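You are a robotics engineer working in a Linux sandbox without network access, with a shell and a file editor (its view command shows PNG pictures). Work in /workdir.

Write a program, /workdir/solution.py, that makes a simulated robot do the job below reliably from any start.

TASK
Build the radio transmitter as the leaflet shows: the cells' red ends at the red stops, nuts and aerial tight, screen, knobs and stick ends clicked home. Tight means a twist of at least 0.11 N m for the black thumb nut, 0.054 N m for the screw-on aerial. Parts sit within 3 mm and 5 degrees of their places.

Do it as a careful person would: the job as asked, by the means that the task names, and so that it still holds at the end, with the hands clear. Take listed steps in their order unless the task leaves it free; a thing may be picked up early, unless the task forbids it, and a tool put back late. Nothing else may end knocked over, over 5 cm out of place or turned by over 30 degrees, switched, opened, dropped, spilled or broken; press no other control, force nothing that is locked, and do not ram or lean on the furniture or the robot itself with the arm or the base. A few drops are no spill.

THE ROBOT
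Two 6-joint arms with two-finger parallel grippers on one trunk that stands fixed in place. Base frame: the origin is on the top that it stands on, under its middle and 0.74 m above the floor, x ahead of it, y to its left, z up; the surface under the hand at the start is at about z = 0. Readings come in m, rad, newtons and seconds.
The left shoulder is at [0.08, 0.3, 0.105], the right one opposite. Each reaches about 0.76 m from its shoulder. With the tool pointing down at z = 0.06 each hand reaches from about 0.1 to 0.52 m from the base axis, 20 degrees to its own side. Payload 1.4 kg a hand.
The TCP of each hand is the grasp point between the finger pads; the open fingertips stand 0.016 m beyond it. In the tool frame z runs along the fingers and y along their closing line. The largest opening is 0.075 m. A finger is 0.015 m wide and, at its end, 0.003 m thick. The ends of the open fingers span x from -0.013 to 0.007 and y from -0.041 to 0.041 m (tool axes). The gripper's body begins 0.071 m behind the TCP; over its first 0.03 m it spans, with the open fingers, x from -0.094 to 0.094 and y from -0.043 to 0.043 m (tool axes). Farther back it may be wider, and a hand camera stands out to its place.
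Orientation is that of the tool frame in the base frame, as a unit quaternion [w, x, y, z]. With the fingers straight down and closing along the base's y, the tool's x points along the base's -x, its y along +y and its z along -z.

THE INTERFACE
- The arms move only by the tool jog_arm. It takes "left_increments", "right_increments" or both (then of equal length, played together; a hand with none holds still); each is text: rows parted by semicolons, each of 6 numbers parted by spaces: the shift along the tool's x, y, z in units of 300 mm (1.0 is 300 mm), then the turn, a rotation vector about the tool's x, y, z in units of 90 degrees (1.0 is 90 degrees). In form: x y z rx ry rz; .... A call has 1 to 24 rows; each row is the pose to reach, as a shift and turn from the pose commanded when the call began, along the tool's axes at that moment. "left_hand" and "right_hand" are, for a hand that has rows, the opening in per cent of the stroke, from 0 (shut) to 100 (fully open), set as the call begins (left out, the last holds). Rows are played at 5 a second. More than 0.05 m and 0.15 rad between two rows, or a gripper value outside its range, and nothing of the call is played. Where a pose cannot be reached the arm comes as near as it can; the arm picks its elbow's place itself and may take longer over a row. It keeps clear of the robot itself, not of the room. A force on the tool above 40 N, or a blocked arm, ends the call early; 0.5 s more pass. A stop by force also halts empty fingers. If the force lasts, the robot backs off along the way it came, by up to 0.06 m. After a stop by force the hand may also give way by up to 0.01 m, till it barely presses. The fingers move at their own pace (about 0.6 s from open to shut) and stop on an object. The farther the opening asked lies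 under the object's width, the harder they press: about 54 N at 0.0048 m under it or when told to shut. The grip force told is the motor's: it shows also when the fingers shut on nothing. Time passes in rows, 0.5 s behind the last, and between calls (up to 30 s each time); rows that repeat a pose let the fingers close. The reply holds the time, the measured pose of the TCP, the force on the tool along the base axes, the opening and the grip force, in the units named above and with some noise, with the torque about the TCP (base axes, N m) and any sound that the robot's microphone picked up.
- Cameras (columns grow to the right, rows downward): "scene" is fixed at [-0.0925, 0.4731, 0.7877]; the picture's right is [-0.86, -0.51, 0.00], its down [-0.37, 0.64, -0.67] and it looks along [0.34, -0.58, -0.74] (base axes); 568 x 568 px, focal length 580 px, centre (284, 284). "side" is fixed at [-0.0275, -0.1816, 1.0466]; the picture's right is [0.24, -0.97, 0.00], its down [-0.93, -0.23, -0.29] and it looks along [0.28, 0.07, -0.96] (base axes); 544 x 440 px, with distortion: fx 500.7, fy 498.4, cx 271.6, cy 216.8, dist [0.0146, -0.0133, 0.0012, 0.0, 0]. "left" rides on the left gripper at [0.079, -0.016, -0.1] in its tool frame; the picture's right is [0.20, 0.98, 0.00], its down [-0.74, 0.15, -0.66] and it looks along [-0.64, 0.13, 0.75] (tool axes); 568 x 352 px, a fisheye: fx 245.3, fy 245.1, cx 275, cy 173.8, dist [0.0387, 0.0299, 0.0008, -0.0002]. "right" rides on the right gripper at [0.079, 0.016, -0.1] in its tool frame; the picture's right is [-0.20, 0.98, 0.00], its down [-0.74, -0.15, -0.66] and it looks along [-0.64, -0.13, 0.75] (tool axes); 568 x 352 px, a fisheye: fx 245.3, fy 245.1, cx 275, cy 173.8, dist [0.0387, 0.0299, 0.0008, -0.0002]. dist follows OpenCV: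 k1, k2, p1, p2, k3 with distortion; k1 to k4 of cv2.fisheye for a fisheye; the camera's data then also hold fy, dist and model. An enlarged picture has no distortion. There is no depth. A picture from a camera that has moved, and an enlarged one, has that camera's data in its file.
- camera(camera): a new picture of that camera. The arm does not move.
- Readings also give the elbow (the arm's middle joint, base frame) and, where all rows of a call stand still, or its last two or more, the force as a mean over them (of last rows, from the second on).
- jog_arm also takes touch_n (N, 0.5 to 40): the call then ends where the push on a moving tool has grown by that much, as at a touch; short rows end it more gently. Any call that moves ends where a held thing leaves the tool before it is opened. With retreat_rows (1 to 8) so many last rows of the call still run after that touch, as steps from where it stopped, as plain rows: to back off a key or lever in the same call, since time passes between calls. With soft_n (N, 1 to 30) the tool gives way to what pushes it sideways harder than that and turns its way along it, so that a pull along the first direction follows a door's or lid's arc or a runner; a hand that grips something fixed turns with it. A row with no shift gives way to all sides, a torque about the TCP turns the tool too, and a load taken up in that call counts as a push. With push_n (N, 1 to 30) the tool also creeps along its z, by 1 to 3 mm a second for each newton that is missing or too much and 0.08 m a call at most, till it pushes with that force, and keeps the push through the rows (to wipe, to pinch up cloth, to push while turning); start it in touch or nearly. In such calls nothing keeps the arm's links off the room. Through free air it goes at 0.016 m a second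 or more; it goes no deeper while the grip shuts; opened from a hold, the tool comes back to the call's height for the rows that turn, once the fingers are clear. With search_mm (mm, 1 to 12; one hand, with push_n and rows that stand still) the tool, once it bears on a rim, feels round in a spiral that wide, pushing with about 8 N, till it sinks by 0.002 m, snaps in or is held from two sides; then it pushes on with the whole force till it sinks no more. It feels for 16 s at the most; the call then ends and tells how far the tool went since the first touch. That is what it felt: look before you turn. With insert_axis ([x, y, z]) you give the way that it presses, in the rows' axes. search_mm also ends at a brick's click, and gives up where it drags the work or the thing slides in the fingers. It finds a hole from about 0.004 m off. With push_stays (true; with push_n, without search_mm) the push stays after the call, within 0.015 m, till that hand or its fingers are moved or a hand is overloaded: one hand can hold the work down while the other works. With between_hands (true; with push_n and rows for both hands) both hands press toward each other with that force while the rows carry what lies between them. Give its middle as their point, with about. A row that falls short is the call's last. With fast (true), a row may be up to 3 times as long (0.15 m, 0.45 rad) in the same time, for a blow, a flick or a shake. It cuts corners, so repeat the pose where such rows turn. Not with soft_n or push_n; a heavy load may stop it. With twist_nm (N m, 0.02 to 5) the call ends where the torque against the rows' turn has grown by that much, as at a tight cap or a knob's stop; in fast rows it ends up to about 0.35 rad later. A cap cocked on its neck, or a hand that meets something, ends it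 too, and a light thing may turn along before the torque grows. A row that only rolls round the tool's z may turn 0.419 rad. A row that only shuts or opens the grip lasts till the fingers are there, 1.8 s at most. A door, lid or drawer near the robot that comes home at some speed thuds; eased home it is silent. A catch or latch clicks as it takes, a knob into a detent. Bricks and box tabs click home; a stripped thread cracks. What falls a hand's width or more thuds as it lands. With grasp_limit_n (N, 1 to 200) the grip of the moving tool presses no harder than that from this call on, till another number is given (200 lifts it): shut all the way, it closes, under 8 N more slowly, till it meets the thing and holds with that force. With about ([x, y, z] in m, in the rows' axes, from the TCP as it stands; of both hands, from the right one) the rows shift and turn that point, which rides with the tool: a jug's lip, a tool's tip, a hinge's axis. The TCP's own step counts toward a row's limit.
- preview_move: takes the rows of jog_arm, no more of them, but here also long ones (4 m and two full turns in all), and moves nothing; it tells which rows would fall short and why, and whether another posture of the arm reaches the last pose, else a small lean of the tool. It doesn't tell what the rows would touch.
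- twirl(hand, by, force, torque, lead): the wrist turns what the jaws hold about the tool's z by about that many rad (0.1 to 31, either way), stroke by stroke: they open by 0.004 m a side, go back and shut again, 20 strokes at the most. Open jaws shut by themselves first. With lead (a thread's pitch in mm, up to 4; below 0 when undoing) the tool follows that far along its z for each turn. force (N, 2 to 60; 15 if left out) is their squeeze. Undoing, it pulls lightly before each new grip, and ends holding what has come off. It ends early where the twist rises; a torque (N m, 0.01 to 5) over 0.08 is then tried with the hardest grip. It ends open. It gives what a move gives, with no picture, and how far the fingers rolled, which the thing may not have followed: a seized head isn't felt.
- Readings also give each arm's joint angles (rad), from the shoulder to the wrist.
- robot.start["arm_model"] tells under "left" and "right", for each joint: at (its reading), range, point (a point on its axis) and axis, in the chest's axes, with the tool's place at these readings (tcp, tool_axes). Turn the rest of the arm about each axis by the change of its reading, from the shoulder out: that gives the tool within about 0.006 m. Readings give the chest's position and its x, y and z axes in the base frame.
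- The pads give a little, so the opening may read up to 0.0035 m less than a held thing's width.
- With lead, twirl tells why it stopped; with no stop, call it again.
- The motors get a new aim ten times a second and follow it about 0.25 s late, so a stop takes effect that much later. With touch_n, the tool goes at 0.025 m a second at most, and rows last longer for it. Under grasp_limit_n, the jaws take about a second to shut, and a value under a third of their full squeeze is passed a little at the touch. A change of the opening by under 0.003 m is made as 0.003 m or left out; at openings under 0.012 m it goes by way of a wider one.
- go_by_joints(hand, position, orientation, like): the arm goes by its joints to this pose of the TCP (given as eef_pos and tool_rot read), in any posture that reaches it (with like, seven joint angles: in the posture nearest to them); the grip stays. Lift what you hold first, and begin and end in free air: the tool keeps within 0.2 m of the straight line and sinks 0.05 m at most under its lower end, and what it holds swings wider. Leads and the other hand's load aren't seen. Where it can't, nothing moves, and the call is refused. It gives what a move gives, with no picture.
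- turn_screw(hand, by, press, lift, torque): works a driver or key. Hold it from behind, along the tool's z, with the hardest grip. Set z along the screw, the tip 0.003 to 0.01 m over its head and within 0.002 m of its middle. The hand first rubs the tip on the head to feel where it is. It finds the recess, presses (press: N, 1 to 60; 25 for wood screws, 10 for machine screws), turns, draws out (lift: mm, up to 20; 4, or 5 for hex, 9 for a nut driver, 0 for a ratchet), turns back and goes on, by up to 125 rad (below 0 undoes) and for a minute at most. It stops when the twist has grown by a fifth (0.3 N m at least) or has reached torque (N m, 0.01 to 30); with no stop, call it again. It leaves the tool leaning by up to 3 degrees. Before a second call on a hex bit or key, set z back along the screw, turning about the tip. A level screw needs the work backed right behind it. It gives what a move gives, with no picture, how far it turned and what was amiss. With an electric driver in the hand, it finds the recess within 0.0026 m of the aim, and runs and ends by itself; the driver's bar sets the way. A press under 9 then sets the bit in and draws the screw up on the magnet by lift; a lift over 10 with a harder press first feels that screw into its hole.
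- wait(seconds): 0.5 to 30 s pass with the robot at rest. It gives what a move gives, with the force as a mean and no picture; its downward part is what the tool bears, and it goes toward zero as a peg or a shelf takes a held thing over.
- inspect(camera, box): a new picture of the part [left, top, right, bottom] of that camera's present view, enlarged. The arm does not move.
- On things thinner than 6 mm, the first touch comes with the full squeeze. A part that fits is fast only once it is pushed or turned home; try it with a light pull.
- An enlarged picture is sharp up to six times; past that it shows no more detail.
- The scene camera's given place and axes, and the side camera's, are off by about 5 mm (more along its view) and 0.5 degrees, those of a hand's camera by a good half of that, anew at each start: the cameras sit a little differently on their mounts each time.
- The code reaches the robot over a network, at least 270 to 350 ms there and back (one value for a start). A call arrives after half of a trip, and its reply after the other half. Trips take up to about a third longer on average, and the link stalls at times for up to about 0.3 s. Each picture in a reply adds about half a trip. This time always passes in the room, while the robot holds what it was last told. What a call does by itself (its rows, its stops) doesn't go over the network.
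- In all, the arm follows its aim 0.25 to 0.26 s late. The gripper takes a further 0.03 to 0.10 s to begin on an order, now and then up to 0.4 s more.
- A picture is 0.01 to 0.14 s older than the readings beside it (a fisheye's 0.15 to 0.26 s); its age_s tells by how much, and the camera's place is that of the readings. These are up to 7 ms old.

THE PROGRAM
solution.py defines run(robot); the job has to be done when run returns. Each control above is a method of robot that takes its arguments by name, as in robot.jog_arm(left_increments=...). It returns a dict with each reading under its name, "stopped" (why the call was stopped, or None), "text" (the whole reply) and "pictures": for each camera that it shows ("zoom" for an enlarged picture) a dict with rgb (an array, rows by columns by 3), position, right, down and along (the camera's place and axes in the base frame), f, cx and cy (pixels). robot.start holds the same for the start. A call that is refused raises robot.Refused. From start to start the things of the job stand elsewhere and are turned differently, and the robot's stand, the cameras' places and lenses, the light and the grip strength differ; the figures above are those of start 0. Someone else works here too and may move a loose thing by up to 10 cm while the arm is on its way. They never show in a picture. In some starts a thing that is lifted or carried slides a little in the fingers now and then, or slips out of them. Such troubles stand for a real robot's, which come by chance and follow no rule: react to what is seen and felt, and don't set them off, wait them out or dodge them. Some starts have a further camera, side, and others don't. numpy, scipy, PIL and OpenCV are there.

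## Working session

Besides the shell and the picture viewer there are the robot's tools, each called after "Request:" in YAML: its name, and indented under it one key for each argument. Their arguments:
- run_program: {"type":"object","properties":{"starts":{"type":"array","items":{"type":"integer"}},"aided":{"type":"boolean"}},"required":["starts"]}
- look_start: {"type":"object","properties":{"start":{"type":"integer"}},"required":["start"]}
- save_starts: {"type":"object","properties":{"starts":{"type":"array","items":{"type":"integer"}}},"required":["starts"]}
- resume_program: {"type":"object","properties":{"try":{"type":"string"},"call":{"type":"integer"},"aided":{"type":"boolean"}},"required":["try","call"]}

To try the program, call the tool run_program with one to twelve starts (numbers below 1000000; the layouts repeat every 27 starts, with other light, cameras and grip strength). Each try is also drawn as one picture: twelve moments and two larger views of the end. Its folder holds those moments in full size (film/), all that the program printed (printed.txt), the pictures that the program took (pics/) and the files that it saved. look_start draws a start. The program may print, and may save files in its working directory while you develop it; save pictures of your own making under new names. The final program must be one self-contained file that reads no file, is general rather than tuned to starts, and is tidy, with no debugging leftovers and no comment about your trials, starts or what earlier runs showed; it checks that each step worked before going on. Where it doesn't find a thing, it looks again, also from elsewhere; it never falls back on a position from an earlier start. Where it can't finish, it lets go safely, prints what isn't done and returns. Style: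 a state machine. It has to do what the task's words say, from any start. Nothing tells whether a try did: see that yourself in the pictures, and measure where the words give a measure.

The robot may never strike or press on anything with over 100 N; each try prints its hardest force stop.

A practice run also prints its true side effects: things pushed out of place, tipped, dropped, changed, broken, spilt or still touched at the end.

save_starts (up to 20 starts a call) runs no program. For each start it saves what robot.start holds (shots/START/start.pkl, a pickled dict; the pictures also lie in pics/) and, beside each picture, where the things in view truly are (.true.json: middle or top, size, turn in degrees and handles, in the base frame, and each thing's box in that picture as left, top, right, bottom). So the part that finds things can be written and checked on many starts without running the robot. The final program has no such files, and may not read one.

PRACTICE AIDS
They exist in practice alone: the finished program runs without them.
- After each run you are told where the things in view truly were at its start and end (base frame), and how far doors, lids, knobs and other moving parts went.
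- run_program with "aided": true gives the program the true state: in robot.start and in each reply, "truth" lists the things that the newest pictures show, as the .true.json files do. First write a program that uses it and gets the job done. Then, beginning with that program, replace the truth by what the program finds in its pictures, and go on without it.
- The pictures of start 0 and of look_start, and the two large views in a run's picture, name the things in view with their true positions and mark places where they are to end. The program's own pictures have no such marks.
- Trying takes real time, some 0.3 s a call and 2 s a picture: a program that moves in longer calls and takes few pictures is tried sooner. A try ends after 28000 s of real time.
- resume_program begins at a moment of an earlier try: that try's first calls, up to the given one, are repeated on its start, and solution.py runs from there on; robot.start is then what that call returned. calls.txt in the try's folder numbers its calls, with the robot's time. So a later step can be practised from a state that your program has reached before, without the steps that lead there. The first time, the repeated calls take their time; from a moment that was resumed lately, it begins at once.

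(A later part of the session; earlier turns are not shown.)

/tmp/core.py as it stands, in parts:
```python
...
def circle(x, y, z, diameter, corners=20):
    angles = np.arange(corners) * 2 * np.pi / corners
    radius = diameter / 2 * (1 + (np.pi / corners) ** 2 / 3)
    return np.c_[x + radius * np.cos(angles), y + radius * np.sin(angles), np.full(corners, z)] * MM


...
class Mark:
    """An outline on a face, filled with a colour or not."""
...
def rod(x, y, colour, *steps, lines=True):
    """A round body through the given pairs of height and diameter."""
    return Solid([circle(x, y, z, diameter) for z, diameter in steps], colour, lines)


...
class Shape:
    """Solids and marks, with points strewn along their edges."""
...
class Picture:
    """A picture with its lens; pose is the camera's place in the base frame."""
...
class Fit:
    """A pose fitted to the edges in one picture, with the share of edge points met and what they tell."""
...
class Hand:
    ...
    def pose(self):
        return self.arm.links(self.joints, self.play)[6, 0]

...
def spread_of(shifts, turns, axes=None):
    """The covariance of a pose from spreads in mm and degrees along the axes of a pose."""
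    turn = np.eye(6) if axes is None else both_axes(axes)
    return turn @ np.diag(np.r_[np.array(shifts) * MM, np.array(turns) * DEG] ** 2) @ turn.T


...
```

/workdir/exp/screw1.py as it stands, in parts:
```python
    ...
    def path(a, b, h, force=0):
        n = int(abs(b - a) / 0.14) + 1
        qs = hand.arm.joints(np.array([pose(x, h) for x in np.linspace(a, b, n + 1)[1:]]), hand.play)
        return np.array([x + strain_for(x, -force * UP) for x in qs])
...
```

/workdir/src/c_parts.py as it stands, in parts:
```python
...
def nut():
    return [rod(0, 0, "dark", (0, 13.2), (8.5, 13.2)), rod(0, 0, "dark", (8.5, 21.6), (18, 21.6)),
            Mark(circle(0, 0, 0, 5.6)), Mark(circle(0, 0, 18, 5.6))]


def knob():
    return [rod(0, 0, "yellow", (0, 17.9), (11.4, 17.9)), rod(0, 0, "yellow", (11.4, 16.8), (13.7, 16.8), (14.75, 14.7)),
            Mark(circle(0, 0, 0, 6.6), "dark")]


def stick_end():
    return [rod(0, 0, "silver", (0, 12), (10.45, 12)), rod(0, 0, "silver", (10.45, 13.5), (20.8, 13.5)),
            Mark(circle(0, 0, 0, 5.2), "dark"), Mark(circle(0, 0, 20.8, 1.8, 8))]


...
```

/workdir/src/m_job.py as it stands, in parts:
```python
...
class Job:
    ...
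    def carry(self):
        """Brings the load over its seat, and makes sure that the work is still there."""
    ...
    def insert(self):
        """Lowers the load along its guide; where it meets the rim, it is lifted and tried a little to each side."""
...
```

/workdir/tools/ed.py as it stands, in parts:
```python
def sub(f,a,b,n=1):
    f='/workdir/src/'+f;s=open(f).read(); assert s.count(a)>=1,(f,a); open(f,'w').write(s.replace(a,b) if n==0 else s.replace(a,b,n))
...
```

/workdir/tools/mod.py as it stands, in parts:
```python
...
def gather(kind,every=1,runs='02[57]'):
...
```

View /workdir/view/m.jpg

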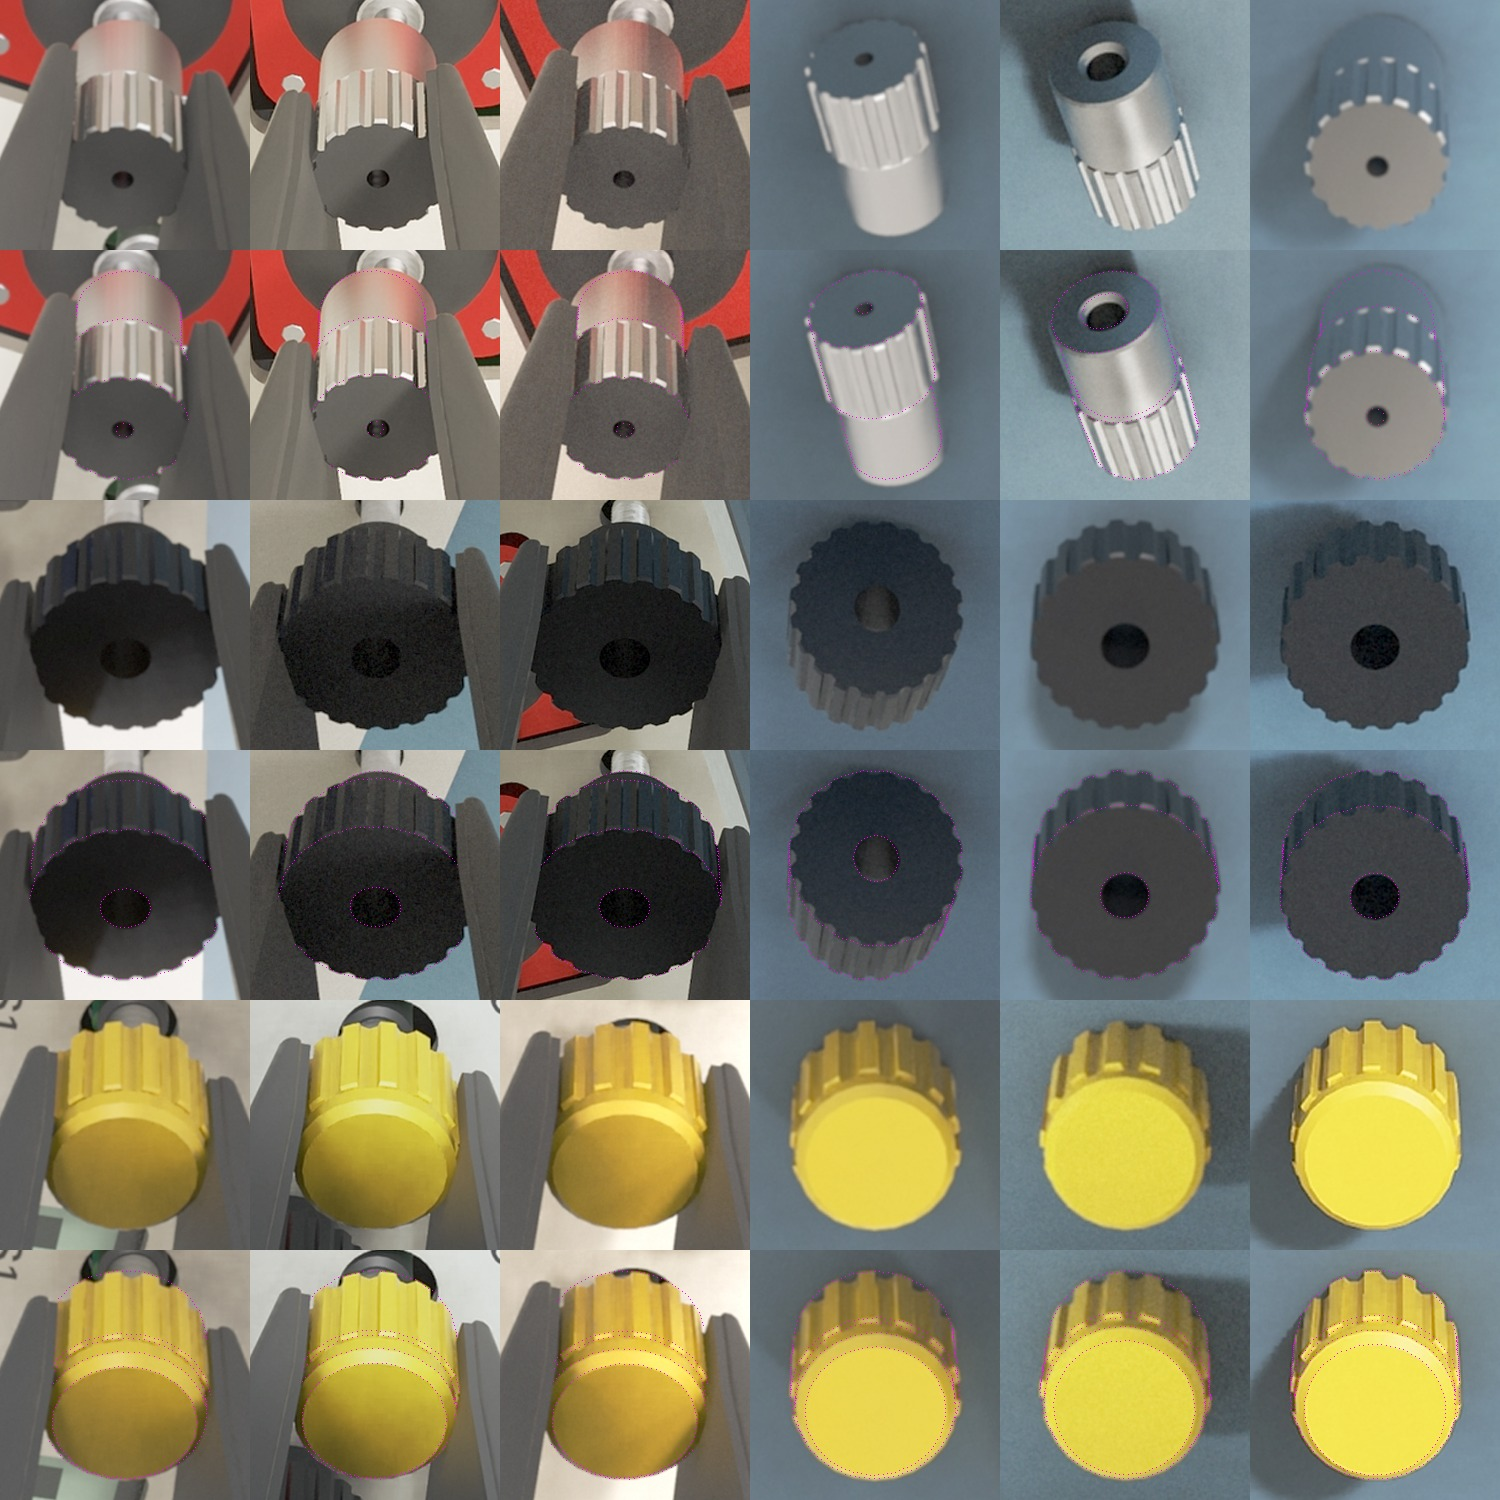

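```bash
cd /workdir; export OMP_NUM_THREADS=1 OPENBLAS_NUM_THREADS=1; cat > tools/mod2.py <<'E'
import sys;sys.path.insert(0,'tools')
from mod import *
M={'stick end':([12,12,10.45,13.5,20.8,5.2,1.8,0],lambda x:[rod(0,0,'silver',(x[7],x[0]),(x[2],x[1])),rod(0,0,'silver',(x[2],x[3]),(x[4],x[3])),Mark(circle(0,0,x[7],x[5])),Mark(circle(0,0,x[4],x[6],8))],6),
'thumb nut':([13.2,8.5,21.6,18,5.6,0],lambda x:[rod(0,0,'dark',(x[5],x[0]),(x[1],x[0])),rod(0,0,'dark',(x[1],x[2]),(x[3],x[2])),Mark(circle(0,0,x[5],5.6)),Mark(circle(0,0,x[3],x[4]))],4),
'knob':([17.9,11.4,16.8,13.7,14.75,14.7,0],lambda x:[rod(0,0,'yellow',(x[6],x[0]),(x[1],x[0])),rod(0,0,'yellow',(x[1],x[2]),(x[3],x[2]),(x[4],x[5])),Mark(circle(0,0,x[6],6.6))],4)}
old=Picture.tones
for k,(x,mk,ev) in M.items():
    Picture.tones=old
    use=[i for i in gather(k,ev) if i['score']>.5 and i['state']!='check' and i['p'].size.prod()>0]
    for i in use:i['p'].t=i['p'].tones
    Picture.tones=property(lambda s:s.t)
    def score(x,keep=False):
        s=Shape(mk(x),.5);r=[]
        for i in use:
            f=i['f']=Fit(i['p'],s,i.get('cur',i['pose']),spread_of([3,3,3],[2,2,2]),i['p'].fingers,(5,3,2) if keep else (2,));r.append(f.score)
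            if keep:i['cur']=f.pose
        return np.mean(r)
    x=np.array(x,float);print(k,len(use),x,score(x,True))
    for step in (.4,.25,.15,.1):
        best=score(x)
        for n in range(len(x)):
            for sg in(1,-1):
                ok=False
                while True:
                    y=x.copy();y[n]+=sg*step;s=score(y)
                    if s>best+3e-4: x,best,ok=y,s,True
                    else: break
                if ok:break
        print(x,score(x,True),flush=True)
    s=Shape(mk(x),.5);a=np.array([(abs(i['up'])>.7,carry(i['cur'],s.corners)[:,2].min()*1e3,i['p'].pose[2,3]*1e3,np.degrees(np.arccos(i['cur'][2,2]))) for i in use if i['how']=='locate'])
    for u in(0,1): b=a[a[:,0]==u];print(u,len(b),len(b) and np.median(b,0))
E
timeout 560 python tools/mod2.py
```

```text
stick end 76 [12.   12.   10.45 13.5  20.8   5.2   1.8   0.  ] 0.6186347048817552
[12.4  12.8  10.85 13.5  20.8   6.    2.2   0.  ] 0.6856439363475146
[12.9  13.05 10.6  13.5  20.8   6.    2.2   0.  ] 0.7021483446604606
[12.9  13.05 10.6  13.5  20.65  6.    2.35  0.  ] 0.705322011462558
[12.9  12.95 10.6  13.5  20.65  6.    2.25  0.  ] 0.7087654705249189
0 15 [  0.     0.81 148.33  88.44]
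1 17 [  1.    -1.1  183.33   2.07]
thumb nut 72 [13.2  8.5 21.6 18.   5.6  0. ] 0.6563491354360029
[12.8  8.5 21.6 18.   5.6  0. ] 0.6667051435971647
[12.55  8.5  21.35 18.    5.6   0.  ] 0.6709919457028142
[12.4   8.35 21.2  18.    5.6   0.  ] 0.6758619705730785
[12.5   8.25 21.2  18.    5.6   0.  ] 0.6768369213655927
0 1 [ 0.    3.83 73.25 91.3 ]
1 17 [  1.     2.42 155.63   1.64]
knob 63 [17.9  11.4  16.8  13.7  14.75 14.7   0.  ] 0.7118939411069661
[17.9  11.4  16.8  13.7  14.75 14.7   0.  ] 0.7118471930551314
[17.9  11.4  16.55 13.7  14.75 14.7   0.  ] 0.7184048802120088
[17.9 11.4 16.7 13.7 14.9 14.7  0. ] 0.7259224642990512
[17.9 11.4 16.6 13.7 14.9 14.7  0.1] 0.7277742893535821
0 0 0
1 13 [  1.     1.1  177.74   0.59]
```

```bash
cd /workdir; export OMP_NUM_THREADS=1 OPENBLAS_NUM_THREADS=1; PYTHONPATH=tools python - <<'E'
from ed import *
sub('c_parts.py','''    return [rod(0, 0, "silver", (0, 12), (10.45, 12)), rod(0, 0, "silver", (10.45, 13.5), (20.8, 13.5)),
            Mark(circle(0, 0, 0, 5.2), "dark"), Mark(circle(0, 0, 20.8, 1.8, 8))]''','''    return [rod(0, 0, "silver", (0, 13), (10.65, 13)), rod(0, 0, "silver", (10.65, 13.55), (20.8, 13.55)),
            Mark(circle(0, 0, 0, 6), "dark"), Mark(circle(0, 0, 20.8, 2.25, 8))]''')
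sub('c_parts.py','(11.4, 16.8), (13.7, 16.8), (14.75, 14.7))','(11.4, 16.65), (13.65, 16.65), (14.85, 14.7))')
sub('c_parts.py','(0, 13.2), (8.5, 13.2))','(0, 12.8), (8.5, 12.8))')
E
cat src/[a-y]_*.py > /tmp/core.py; sed -n 305,380p src/m_job.py; cat tools/fakeall.sh; cat tools/build.sh
```

```text
        self.spend(0.025)
        if not self.back or not self.loose(kind):
            return self.search
        for self.thing in sorted(self.loose(kind), key=lambda thing: (thing is not self.thing, norm(thing.middle - self.back.middle))):
            planner = self.planner(self.thing)
            goals = self.goals(planner)
            taking, leaving = planner.transfer(self.thing, goals)
            if taking:
                self.taking, self.leaving, self.final = taking, leaving, leaving in goals.values()
                return self.approach
        return self.reconsider

    def reconsider(self):
        """Finds no way for a part, so looks closely at it and at what seems to be in the way."""
        self.spend(0.15)
        self.barred, thing = [], self.thing
        self.chart.pare(thing.middle)
        hand = min(self.body.hands, key=lambda hand: abs(norm(thing.middle - hand.foot) - 0.3))
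        if self.visit(hand, thing.middle, thing.kind.size / 2 + 0.02, 0.2 + thing.kind.size / 2) and not self.confirm(hand, thing):
            return self.lose(thing)
        self.sweep((self.chart.around(self.thing.middle, 0.16) | self.chart.around(self.back.middle, 0.22)) & self.chart.puzzling, 0.25)
        return self.choose

    def hover(self, tool, opening, away=UP):
        """The pose straight over a tool's pose that is clear of all loose things."""
        joints = self.planner(blanket=self.OVERHEAD).raised(self.hand, tool, opening, 5 * MM, away)[-1]
        return self.hand.arm.links(joints)[6, 0]

    def bar(self, stance):
        self.barred.append(stance)
        return self.reroute if self.hand.load else self.choose

    def approach(self):
        """Looks at the part from just above it."""
        hand, thing, stance = self.hand, self.thing, self.taking
        self.park(self.body.other(hand))
        hand.set_opening(stance.opening, 1)
        for other in (stance, self.leaving):
            if not hand.reaches(other.tool):
                return self.bar(other)
        if not self.go(hand, self.hover(stance.tool, stance.opening, stance.away)):
            return self.bar(stance)
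        before = thing.middle
        if not self.confirm(hand, thing):
            return self.lose(thing)
        part = thing.kind.nearest(thing.pose, stance.part)
        if norm(thing.middle - before) > 8 * MM or norm(gap(part, stance.part)[3:]) > 15 * DEG:
            return self.choose
        stance.part = part
        return self.grasp

    def grasp(self):
        """Lowers the open fingers round the part, shuts them and lifts it."""
        hand, thing, stance = self.hand, self.thing, self.taking
        tool, above = stance.part @ stance.grip.pose, hand.pose
        if hand.glide(shifted(tool, 14 * MM * stance.away), stride=0.01)[2] < -10 * MM:
            hand.glide(above)
            return self.bar(stance)
        if hand.glide(tool, stride=0.005)[2] > -5 * MM and hand.settle(tool, 0.7 * MM, 2)[2] > -3.5 * MM:
            held = inverse(hand.pose) @ stance.part
            hand.set_opening(0, 4)
            if stance.grip.least - 5 * MM < hand.opening < stance.grip.width + 2 * MM:
                hand.anchor = hand.in_hand = self.squared(held, stance.grip)
                hand.grip = stance.grip
                self.take_up()
                hand.glide(shifted(hand.pose, 0.025 * stance.away / stance.away[2]), stride=0.01)
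                self.sight.weigh_load(hand.picture(self.framing()))
                return self.carry if self.final else self.set_down
            hand.set_opening(stance.opening)
        hand.glide(above)
        self.spend(0.05)
        return self.bar(stance) if self.chance.random() < 0.5 else self.choose

    @staticmethod
    def squared(held, grip):
        """How a part sits in the hand once the pads have centred and squared it."""
cd /workdir; export OMP_NUM_THREADS=1 OPENBLAS_NUM_THREADS=1
rm -rf /tmp/fake; for s in "$@"; do echo $s; done | xargs -P2 -I{} sh -c 'echo {} $(timeout 200 python tools/fake.py {} | tail -n 3) plans $(grep -c " plan " /tmp/fake/{}/log.txt) $(tail -n1 /tmp/fake/{}/log.txt)'
#!/bin/bash
# build.sh [extra files]: final = src/[a-y]_*.py only
cd /workdir; cat src/[a-y]_*.py "$@" > solution.py; python -m py_compile solution.py && wc -l solution.py
```

```bash
cd /workdir; cat src/j_find.py; ls tools
```

```text
# ---------------------------------------------------------------- finding things by their colours and edges

TONES = ("robot", "table", "red", "orange", "yellow", "green", "blue", "dark", "grey", "light")
PASSES_FOR = {
    "table": {"table": 1, "dark": 0.3, "grey": 0.4, "blue": 0.3},
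    "red": {"red": 1, "orange": 0.3, "light": 0.3, "dark": 0.2},
    "orange": {"orange": 1, "red": 0.6, "yellow": 0.6},
    "yellow": {"yellow": 1, "orange": 0.6},
    "gold": {"yellow": 1, "orange": 1, "dark": 0.4, "grey": 0.4, "light": 0.5},
    "green": {"green": 1, "dark": 0.3, "light": 0.2, "grey": 0.2},
    "blue": {"blue": 1, "table": 0.6, "light": 0.5, "grey": 0.4},
    "dark": {"dark": 1, "grey": 0.7, "light": 0.2, "table": 0.15},
    "silver": {"light": 1, "grey": 1, "dark": 0.6, "table": 0.3},
    "white": {"light": 1, "grey": 0.7, "dark": 0.15, "table": 0.1}}
WORTH = {colour: np.array([0.5] + [tones.get(tone, 0) for tone in TONES[1:]], np.float32) for colour, tones in PASSES_FOR.items()}


def robot_in(picture):
    """Where the fingers show in a picture, and where any part of the robot may."""
    fingers = np.zeros(picture.rgb.shape[:2], np.uint8)
    for solids, place in picture.fingers:
        blot(picture, fingers, solids, place, 3, 1)
    rays = picture.rays(np.stack(np.meshgrid(*(np.arange(2, size, 4) for size in picture.size)), 2))
    towards = picture.bones - picture.pose[:3, 3]
    arms = (rays @ towards.T > np.sqrt(np.maximum(norm(towards) ** 2 - 0.055 ** 2, 0))).any(2).astype(np.uint8)
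    return cv2.erode(fingers, disc(8)) > 0, (fingers | cv2.resize(arms, tuple(picture.size), interpolation=cv2.INTER_NEAREST)) > 0


def tones_of(picture):
    """The number in TONES of each pixel."""
    if hasattr(picture, "labels"):
        return picture.labels
    fingers, robot = robot_in(picture)
    rgb = cv2.GaussianBlur(picture.rgb.astype(np.float32), (0, 0), 1.0) + 2
    if fingers.sum() > 300:
        grey = rgb[fingers].mean(0) / np.float32([1.05, 1.0, 0.96])
        picture.cast[:] = np.clip(grey.mean() / grey, 0.85, 1.18) ** 0.7
    rgb *= picture.cast
    hue, saturation, value = np.moveaxis(cv2.cvtColor(rgb, cv2.COLOR_RGB2HSV), 2, 0)
    soft = cv2.GaussianBlur(picture.tones, (0, 0), 1.0)
    slope = np.sqrt(sum((cv2.Sobel(soft, cv2.CV_32F, *order, scale=1 / 8) ** 2).mean(2) for order in ((1, 0), (0, 1))))
    warmth = rgb[..., 0] / rgb[..., 2]
    bluish = (warmth < 0.8) & (hue > 180) & (hue < 230)
    smooth = np.where(warmth < 0.88, slope < 0.02, (slope < 0.012) & ((warmth < 1.06) | (value < 70))) & ~robot
    count, patches = cv2.connectedComponents(smooth.astype(np.uint8), connectivity=4)
    blue_patches = np.bincount(patches.ravel(), bluish.ravel(), count) > 0.3 * np.bincount(patches.ravel(), minlength=count)
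    table = blue_patches[patches] & smooth | bluish & (warmth < 0.74) & (value > 50)
    around = cv2.blur((value * table).astype(np.float32), (61, 61)) + 0.02 * (np.median(value[table]) if table.any() else 120)
    brightness = value * (cv2.blur(table.astype(np.float32), (61, 61)) + 0.02) / around
    labels = np.select([brightness < 0.72, brightness < 1.15], [TONES.index("dark"), TONES.index("grey")], TONES.index("light"))
    labels[table] = TONES.index("table")
    vivid = (saturation > 0.42) & (saturation * value > 24)
    for tone, low, high in (("red", 335, 361), ("red", 0, 12), ("orange", 12, 38), ("yellow", 38, 68), ("green", 68, 172)):
        labels[vivid & (hue >= low) & (hue < high)] = TONES.index(tone)
    labels[(saturation > 0.66) & (hue > 203) & (hue < 250) & (brightness > 0.8)] = TONES.index("blue")
    picture.labels = np.where(robot, 0, labels).astype(np.uint8)
    return picture.labels


def blot(picture, image, solids, place, margin, value):
    """Paints over solids in an image of the picture's size, and margin pixels round them."""
    for solid in solids:
        corners = carry(place, solid.corners)
        if (unit(corners - picture.pose[:3, 3]) @ picture.pose[:3, 2]).min() > 0.2:
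            hull = cv2.convexHull(np.rint(picture.project(corners)).astype(np.int32))
            cv2.fillConvexPoly(image, hull, value)
            cv2.polylines(image, [hull], True, value, 2 * margin + 1)


def skin_in(picture, kind, pose):
    """The pixels and colours of the skin points of a kind that face the camera, with a ring of table round them if it is low."""
    points, normals, colours = kind.skin
    eye = carry(inverse(pose), picture.pose[:3, 3])
    shown = np.flatnonzero((normals * unit(eye - points)).sum(1) > 0.2)
    shown = shown[~hidden(kind.shape.solids, points[shown], eye)]
    hull = cv2.convexHull(picture.project(carry(pose, kind.shape.corners)).astype(np.float32))[:, 0]
    angles = np.arange(24 * (kind.lowest(pose) < 8 * MM)) * np.pi / 12
    outward = np.c_[np.cos(angles), np.sin(angles)]
    ring = hull[(hull @ outward.T).argmax(0)] + outward * 4 * MM * picture.focal[0] / norm(eye)
    return np.vstack([picture.project(carry(pose, points[shown])), ring]), np.r_[colours[shown], ["table"] * len(ring)]


def likeness(picture, pixels, colours, reach=0):
    """How well the colours at the pixels agree with the expected ones, for each shift up to reach."""
    shifts = np.arange(-reach, reach + 1, max(reach // 7, 1))
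    u, v = np.rint(pixels).astype(int).T
    labels = np.pad(tones_of(picture), 1)
    seen = labels[np.clip(v[:, None, None] + shifts[:, None] + 1, 0, len(labels) - 1),
                  np.clip(u[:, None, None] + shifts + 1, 0, labels.shape[1] - 1)]
    total, weights = 0, 0
    for colour in set(colours):
        own = colours == colour
        weight = own.sum() ** 0.5
        total, weights = total + weight * WORTH[colour][seen[own]].mean(0), weights + weight
    return total / weights, shifts


def patches_of(picture, kind, known, chart, askew=False):
    """The middle pixels of the patches of colour that could belong to a thing of that kind."""
    colour, tones, least, most = kind.telltale
    mask = np.isin(tones_of(picture), [TONES.index(tone) for tone in tones.split()]).astype(np.uint8)
    scale = picture.focal[0] / picture.pose[2, 3] * MM * max(-picture.pose[2, 2], 0.7)
    for thing in known:
        if askew:
            blot(picture, mask, [solid for solid in thing.shape.solids if solid.colour == colour], thing.pose, int(scale), 0)
        elif TRAY not in (kind, thing.kind) or CELL not in (kind, thing.kind):
            blot(picture, mask, thing.shape.solids, thing.pose, int(2 * scale), 0)
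        elif kind is TRAY:
            blot(picture, mask, thing.shape.solids, thing.pose, 0, 1)
    mask = cv2.morphologyEx(mask, cv2.MORPH_CLOSE, disc(max(scale * min(least ** 0.5 / 8, 4), 1)))
    mask = opened(mask, scale * min(least ** 0.5 / 6, 20)).astype(np.uint8)
    _, _, boxes, middles = cv2.connectedComponentsWithStats(mask)
    for box, middle in zip(boxes[1:], middles[1:]):
        place = picture.on_level(middle, 0.01)
        pitch = norm(place - picture.pose[:3, 3]) / picture.focal[0]
        slant = max(unit(place - picture.pose[:3, 3]) @ picture.pose[:3, 2], 0.1) ** 1.5
        area = box[4] * (pitch / MM) ** 2
        if least < area < most / slant ** 2 and kind.size > 30 * pitch * slant and chart.open[chart.cell(place)]:
            yield middle


def rests_of(kind, toppled):
    """The poses over the origin in which a thing of that kind may be met."""
    for rest in kind.stances if toppled or kind in (STICK_END, AERIAL) else kind.stances[:1]:
        period = (kind.turns or 360) if abs(rest[2, 2]) > 0.7 else 1
        for yaw in np.arange(0, 360 / period, np.clip(0.9 / kind.size, 5, 20)):
            yield frame(rot_z(yaw * DEG), (2 * MM if kind is CELL else 0) * UP) @ rest


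def recognise(picture, kind, pixel, rests, known, sway, askew=False):
    """The best (merit, pose) of a thing of that kind, in about one of those poses, whose telltale colour is at the pixel."""
    place, guesses = picture.on_level(pixel, 0.03 if askew else 0.01) * [1, 1, 0], []
    reach = int(((12 if askew else 4) * MM + 0.1 * kind.size) * picture.focal[0] / norm(place - picture.pose[:3, 3]))
    for rest in rests:
        pose = shifted(rest, place)
        pixels, colours = skin_in(picture, kind, pose)
        telltale = pixels[colours == kind.telltale[0]]
        if len(telltale):
            move = pixel - telltale.mean(0)
            worth, shifts = likeness(picture, pixels + move, colours, reach)
            move = move + shifts[list(np.unravel_index(worth.argmax(), worth.shape))][::-1]
            middle = carry(pose, kind.shape.middle)
            guesses.append((worth.max(), shifted(pose, picture.on_level(picture.project(middle) + move, middle[2]) - middle)))
    guesses.sort(key=lambda guess: -guess[0])
    poses = [pose for worth, pose in guesses[:8 if kind.size > 0.2 else 18] if worth > max(0.55, guesses[0][0] - 0.12)]
    if not poses:
        return 0.0, None
    screens = picture.fingers + [(thing.shape.solids, thing.pose) for thing in known if norm(thing.middle - place) < 0.12]
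    fits = matches(picture, kind.shape, poses, resting_spread(kind, poses[0], 4 * MM, 6 * DEG, askew) + sway, screens, 8 if askew else 4)
    return max(((merit(picture, kind, fit), fit.pose) for fit in fits), key=lambda pair: pair[0])


def merit(picture, kind, fit):
    """How sure it is, from 0 to 1, that a fit has met a thing of that kind."""
    pixels, colours = skin_in(picture, kind, fit.pose)
    u, v = np.clip(np.rint(pixels), 0, picture.size - 1).astype(int).T
    shown = picture.holds(pixels) & (tones_of(picture)[v, u] > 0)
    if shown.sum() < 10:
        return 0.0
    colouring = likeness(picture, pixels[shown], colours[shown])[0].max()
    for colour in ("red", "blue", "green", "yellow"):
        own = shown & (colours == colour)
        if own.sum() >= 8:
            colouring *= min(0.1 + WORTH[colour][tones_of(picture)[v[own], u[own]]].mean() / 0.45, 1)
    return float(fit.score ** 0.6 * colouring ** 0.4 * min(shown.mean() / 0.7, 1) ** 0.5)


def find(pictures, kind, known, chart, sway_of, least, toppled=False):
    """The things of a kind that the pictures show besides the known ones, each with its merit, the surest first."""
    guesses = []
    for picture in pictures:
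        for pixel in patches_of(picture, kind, known, chart):
            place = picture.on_level(pixel, 0.01)
            if not any(worth > 0.8 and norm(carry(pose, kind.shape.middle) - place) < 0.45 * kind.size for worth, pose in guesses):
                sway = sway_of(picture.hand, picture.joints, place)
                guesses.append(recognise(picture, kind, pixel, rests_of(kind, toppled), known, sway))
    found = []
    for worth, pose in sorted(guesses, key=lambda guess: -guess[0]):
        if worth > least:
            thing = Thing(kind, pose, 4 * MM)
            if not any(overlap(thing, other) for other in known + [other for _, other in found]):
                found.append((worth, thing))
    return found


def find_fallen(pictures, kind, known, chart, sway_of, point):
    """The surest (merit, thing) of a kind that has fallen near a point onto known things."""
    heights, chance, rests = chart.relief(known).exact[::4, ::4], np.random.default_rng(0), list(rests_of(kind, True))
    found = [(0.0, None)]
    for picture in pictures:
        for pixel in [picture.project(point * [1, 1, 0] + 0.03 * UP), *patches_of(picture, kind, known, chart, True)]:
            place = picture.on_level(pixel, 0.03)
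            under = np.minimum(heights[chart.around(place, kind.size / 2)], 0.045)
            if picture.holds(pixel) and norm((place - point)[:2]) < 0.12 and under.any():
                levels = np.linspace(*np.percentile(under, (25, 85)), 400 // len(rests))
                tumbled = [frame(rot(chance.normal(0, min(0.01 / kind.size, 0.16), 3)), level * UP) @ rest for level in levels for rest in rests]
                worth, pose = recognise(picture, kind, pixel, tumbled, known, sway_of(picture.hand, picture.joints, place), True)
                thing = Thing(kind, pose, 5 * MM, True)
                if worth and not any(overlap(thing, other) for other in known):
                    found.append((worth, thing))
    return max(found, key=lambda pair: pair[0])


def overlap(thing, other):
    """Whether two things are so near that they can't both be there."""
    if TRAY in (thing.kind, other.kind) and thing.kind is not other.kind:
        return False
    if thing.kind is other.kind and norm(thing.middle - other.middle) < 0.012:
        return True
    footprint = cv2.convexHull(carry(other.pose, other.shape.corners)[:, :2].astype(np.float32))
    if other.kind is not BACK and not thing.askew and cv2.pointPolygonTest(footprint, thing.middle[:2].tolist(), True) > -3 * MM:
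        return True
    depth = depth_in(other.shape.solids, carry(inverse(other.pose) @ thing.pose, thing.kind.skin[0]))
    return depth > (max(6 * MM, 0.1 * thing.kind.size) if thing.askew else 3 * MM)
acc.py
aer.py
aer2.py
aer3.py
aer4.py
armfit.py
armfit2.py
basefit.py
build.sh
cal0.py
cands.py
ed.py
fake.py
fakeall.sh
fallen.py
findtest.py
fingerfit.py
firstlook.py
fixedtest.py
inhand.py
layouts.py
lg.sh
lib.py
mo.py
mod.py
mod2.py
mon.sh
mont.py
obs2.py
offline.py
oracle.py
partfit.py
plan.py
probe_base.py
probe_base2.py
pt.py
rect.py
refit.py
refit2.py
rel.py
relocate.py
resurvey.py
selffit.py
servo_show.py
shellfit.py
shellfit2.py
shellfit3.py
stats.py
sumlog.py
tiles.py
tr.py
```

```bash
cd /workdir; export OMP_NUM_THREADS=1 OPENBLAS_NUM_THREADS=1; mv drops.txt drops.off; bash tools/build.sh src/z_dev.py; bash tools/fakeall.sh 0 19; df -h /workdir | tail -1; du -sh runs
```

```text
2740 solution.py
0 plans 27 1158 1762.0 end real 39 cpu 40
19 plans 29 1045 1588.6 end real 40 cpu 41
/dev/vda        252G   17G   65G  21% /
15G	runs
```

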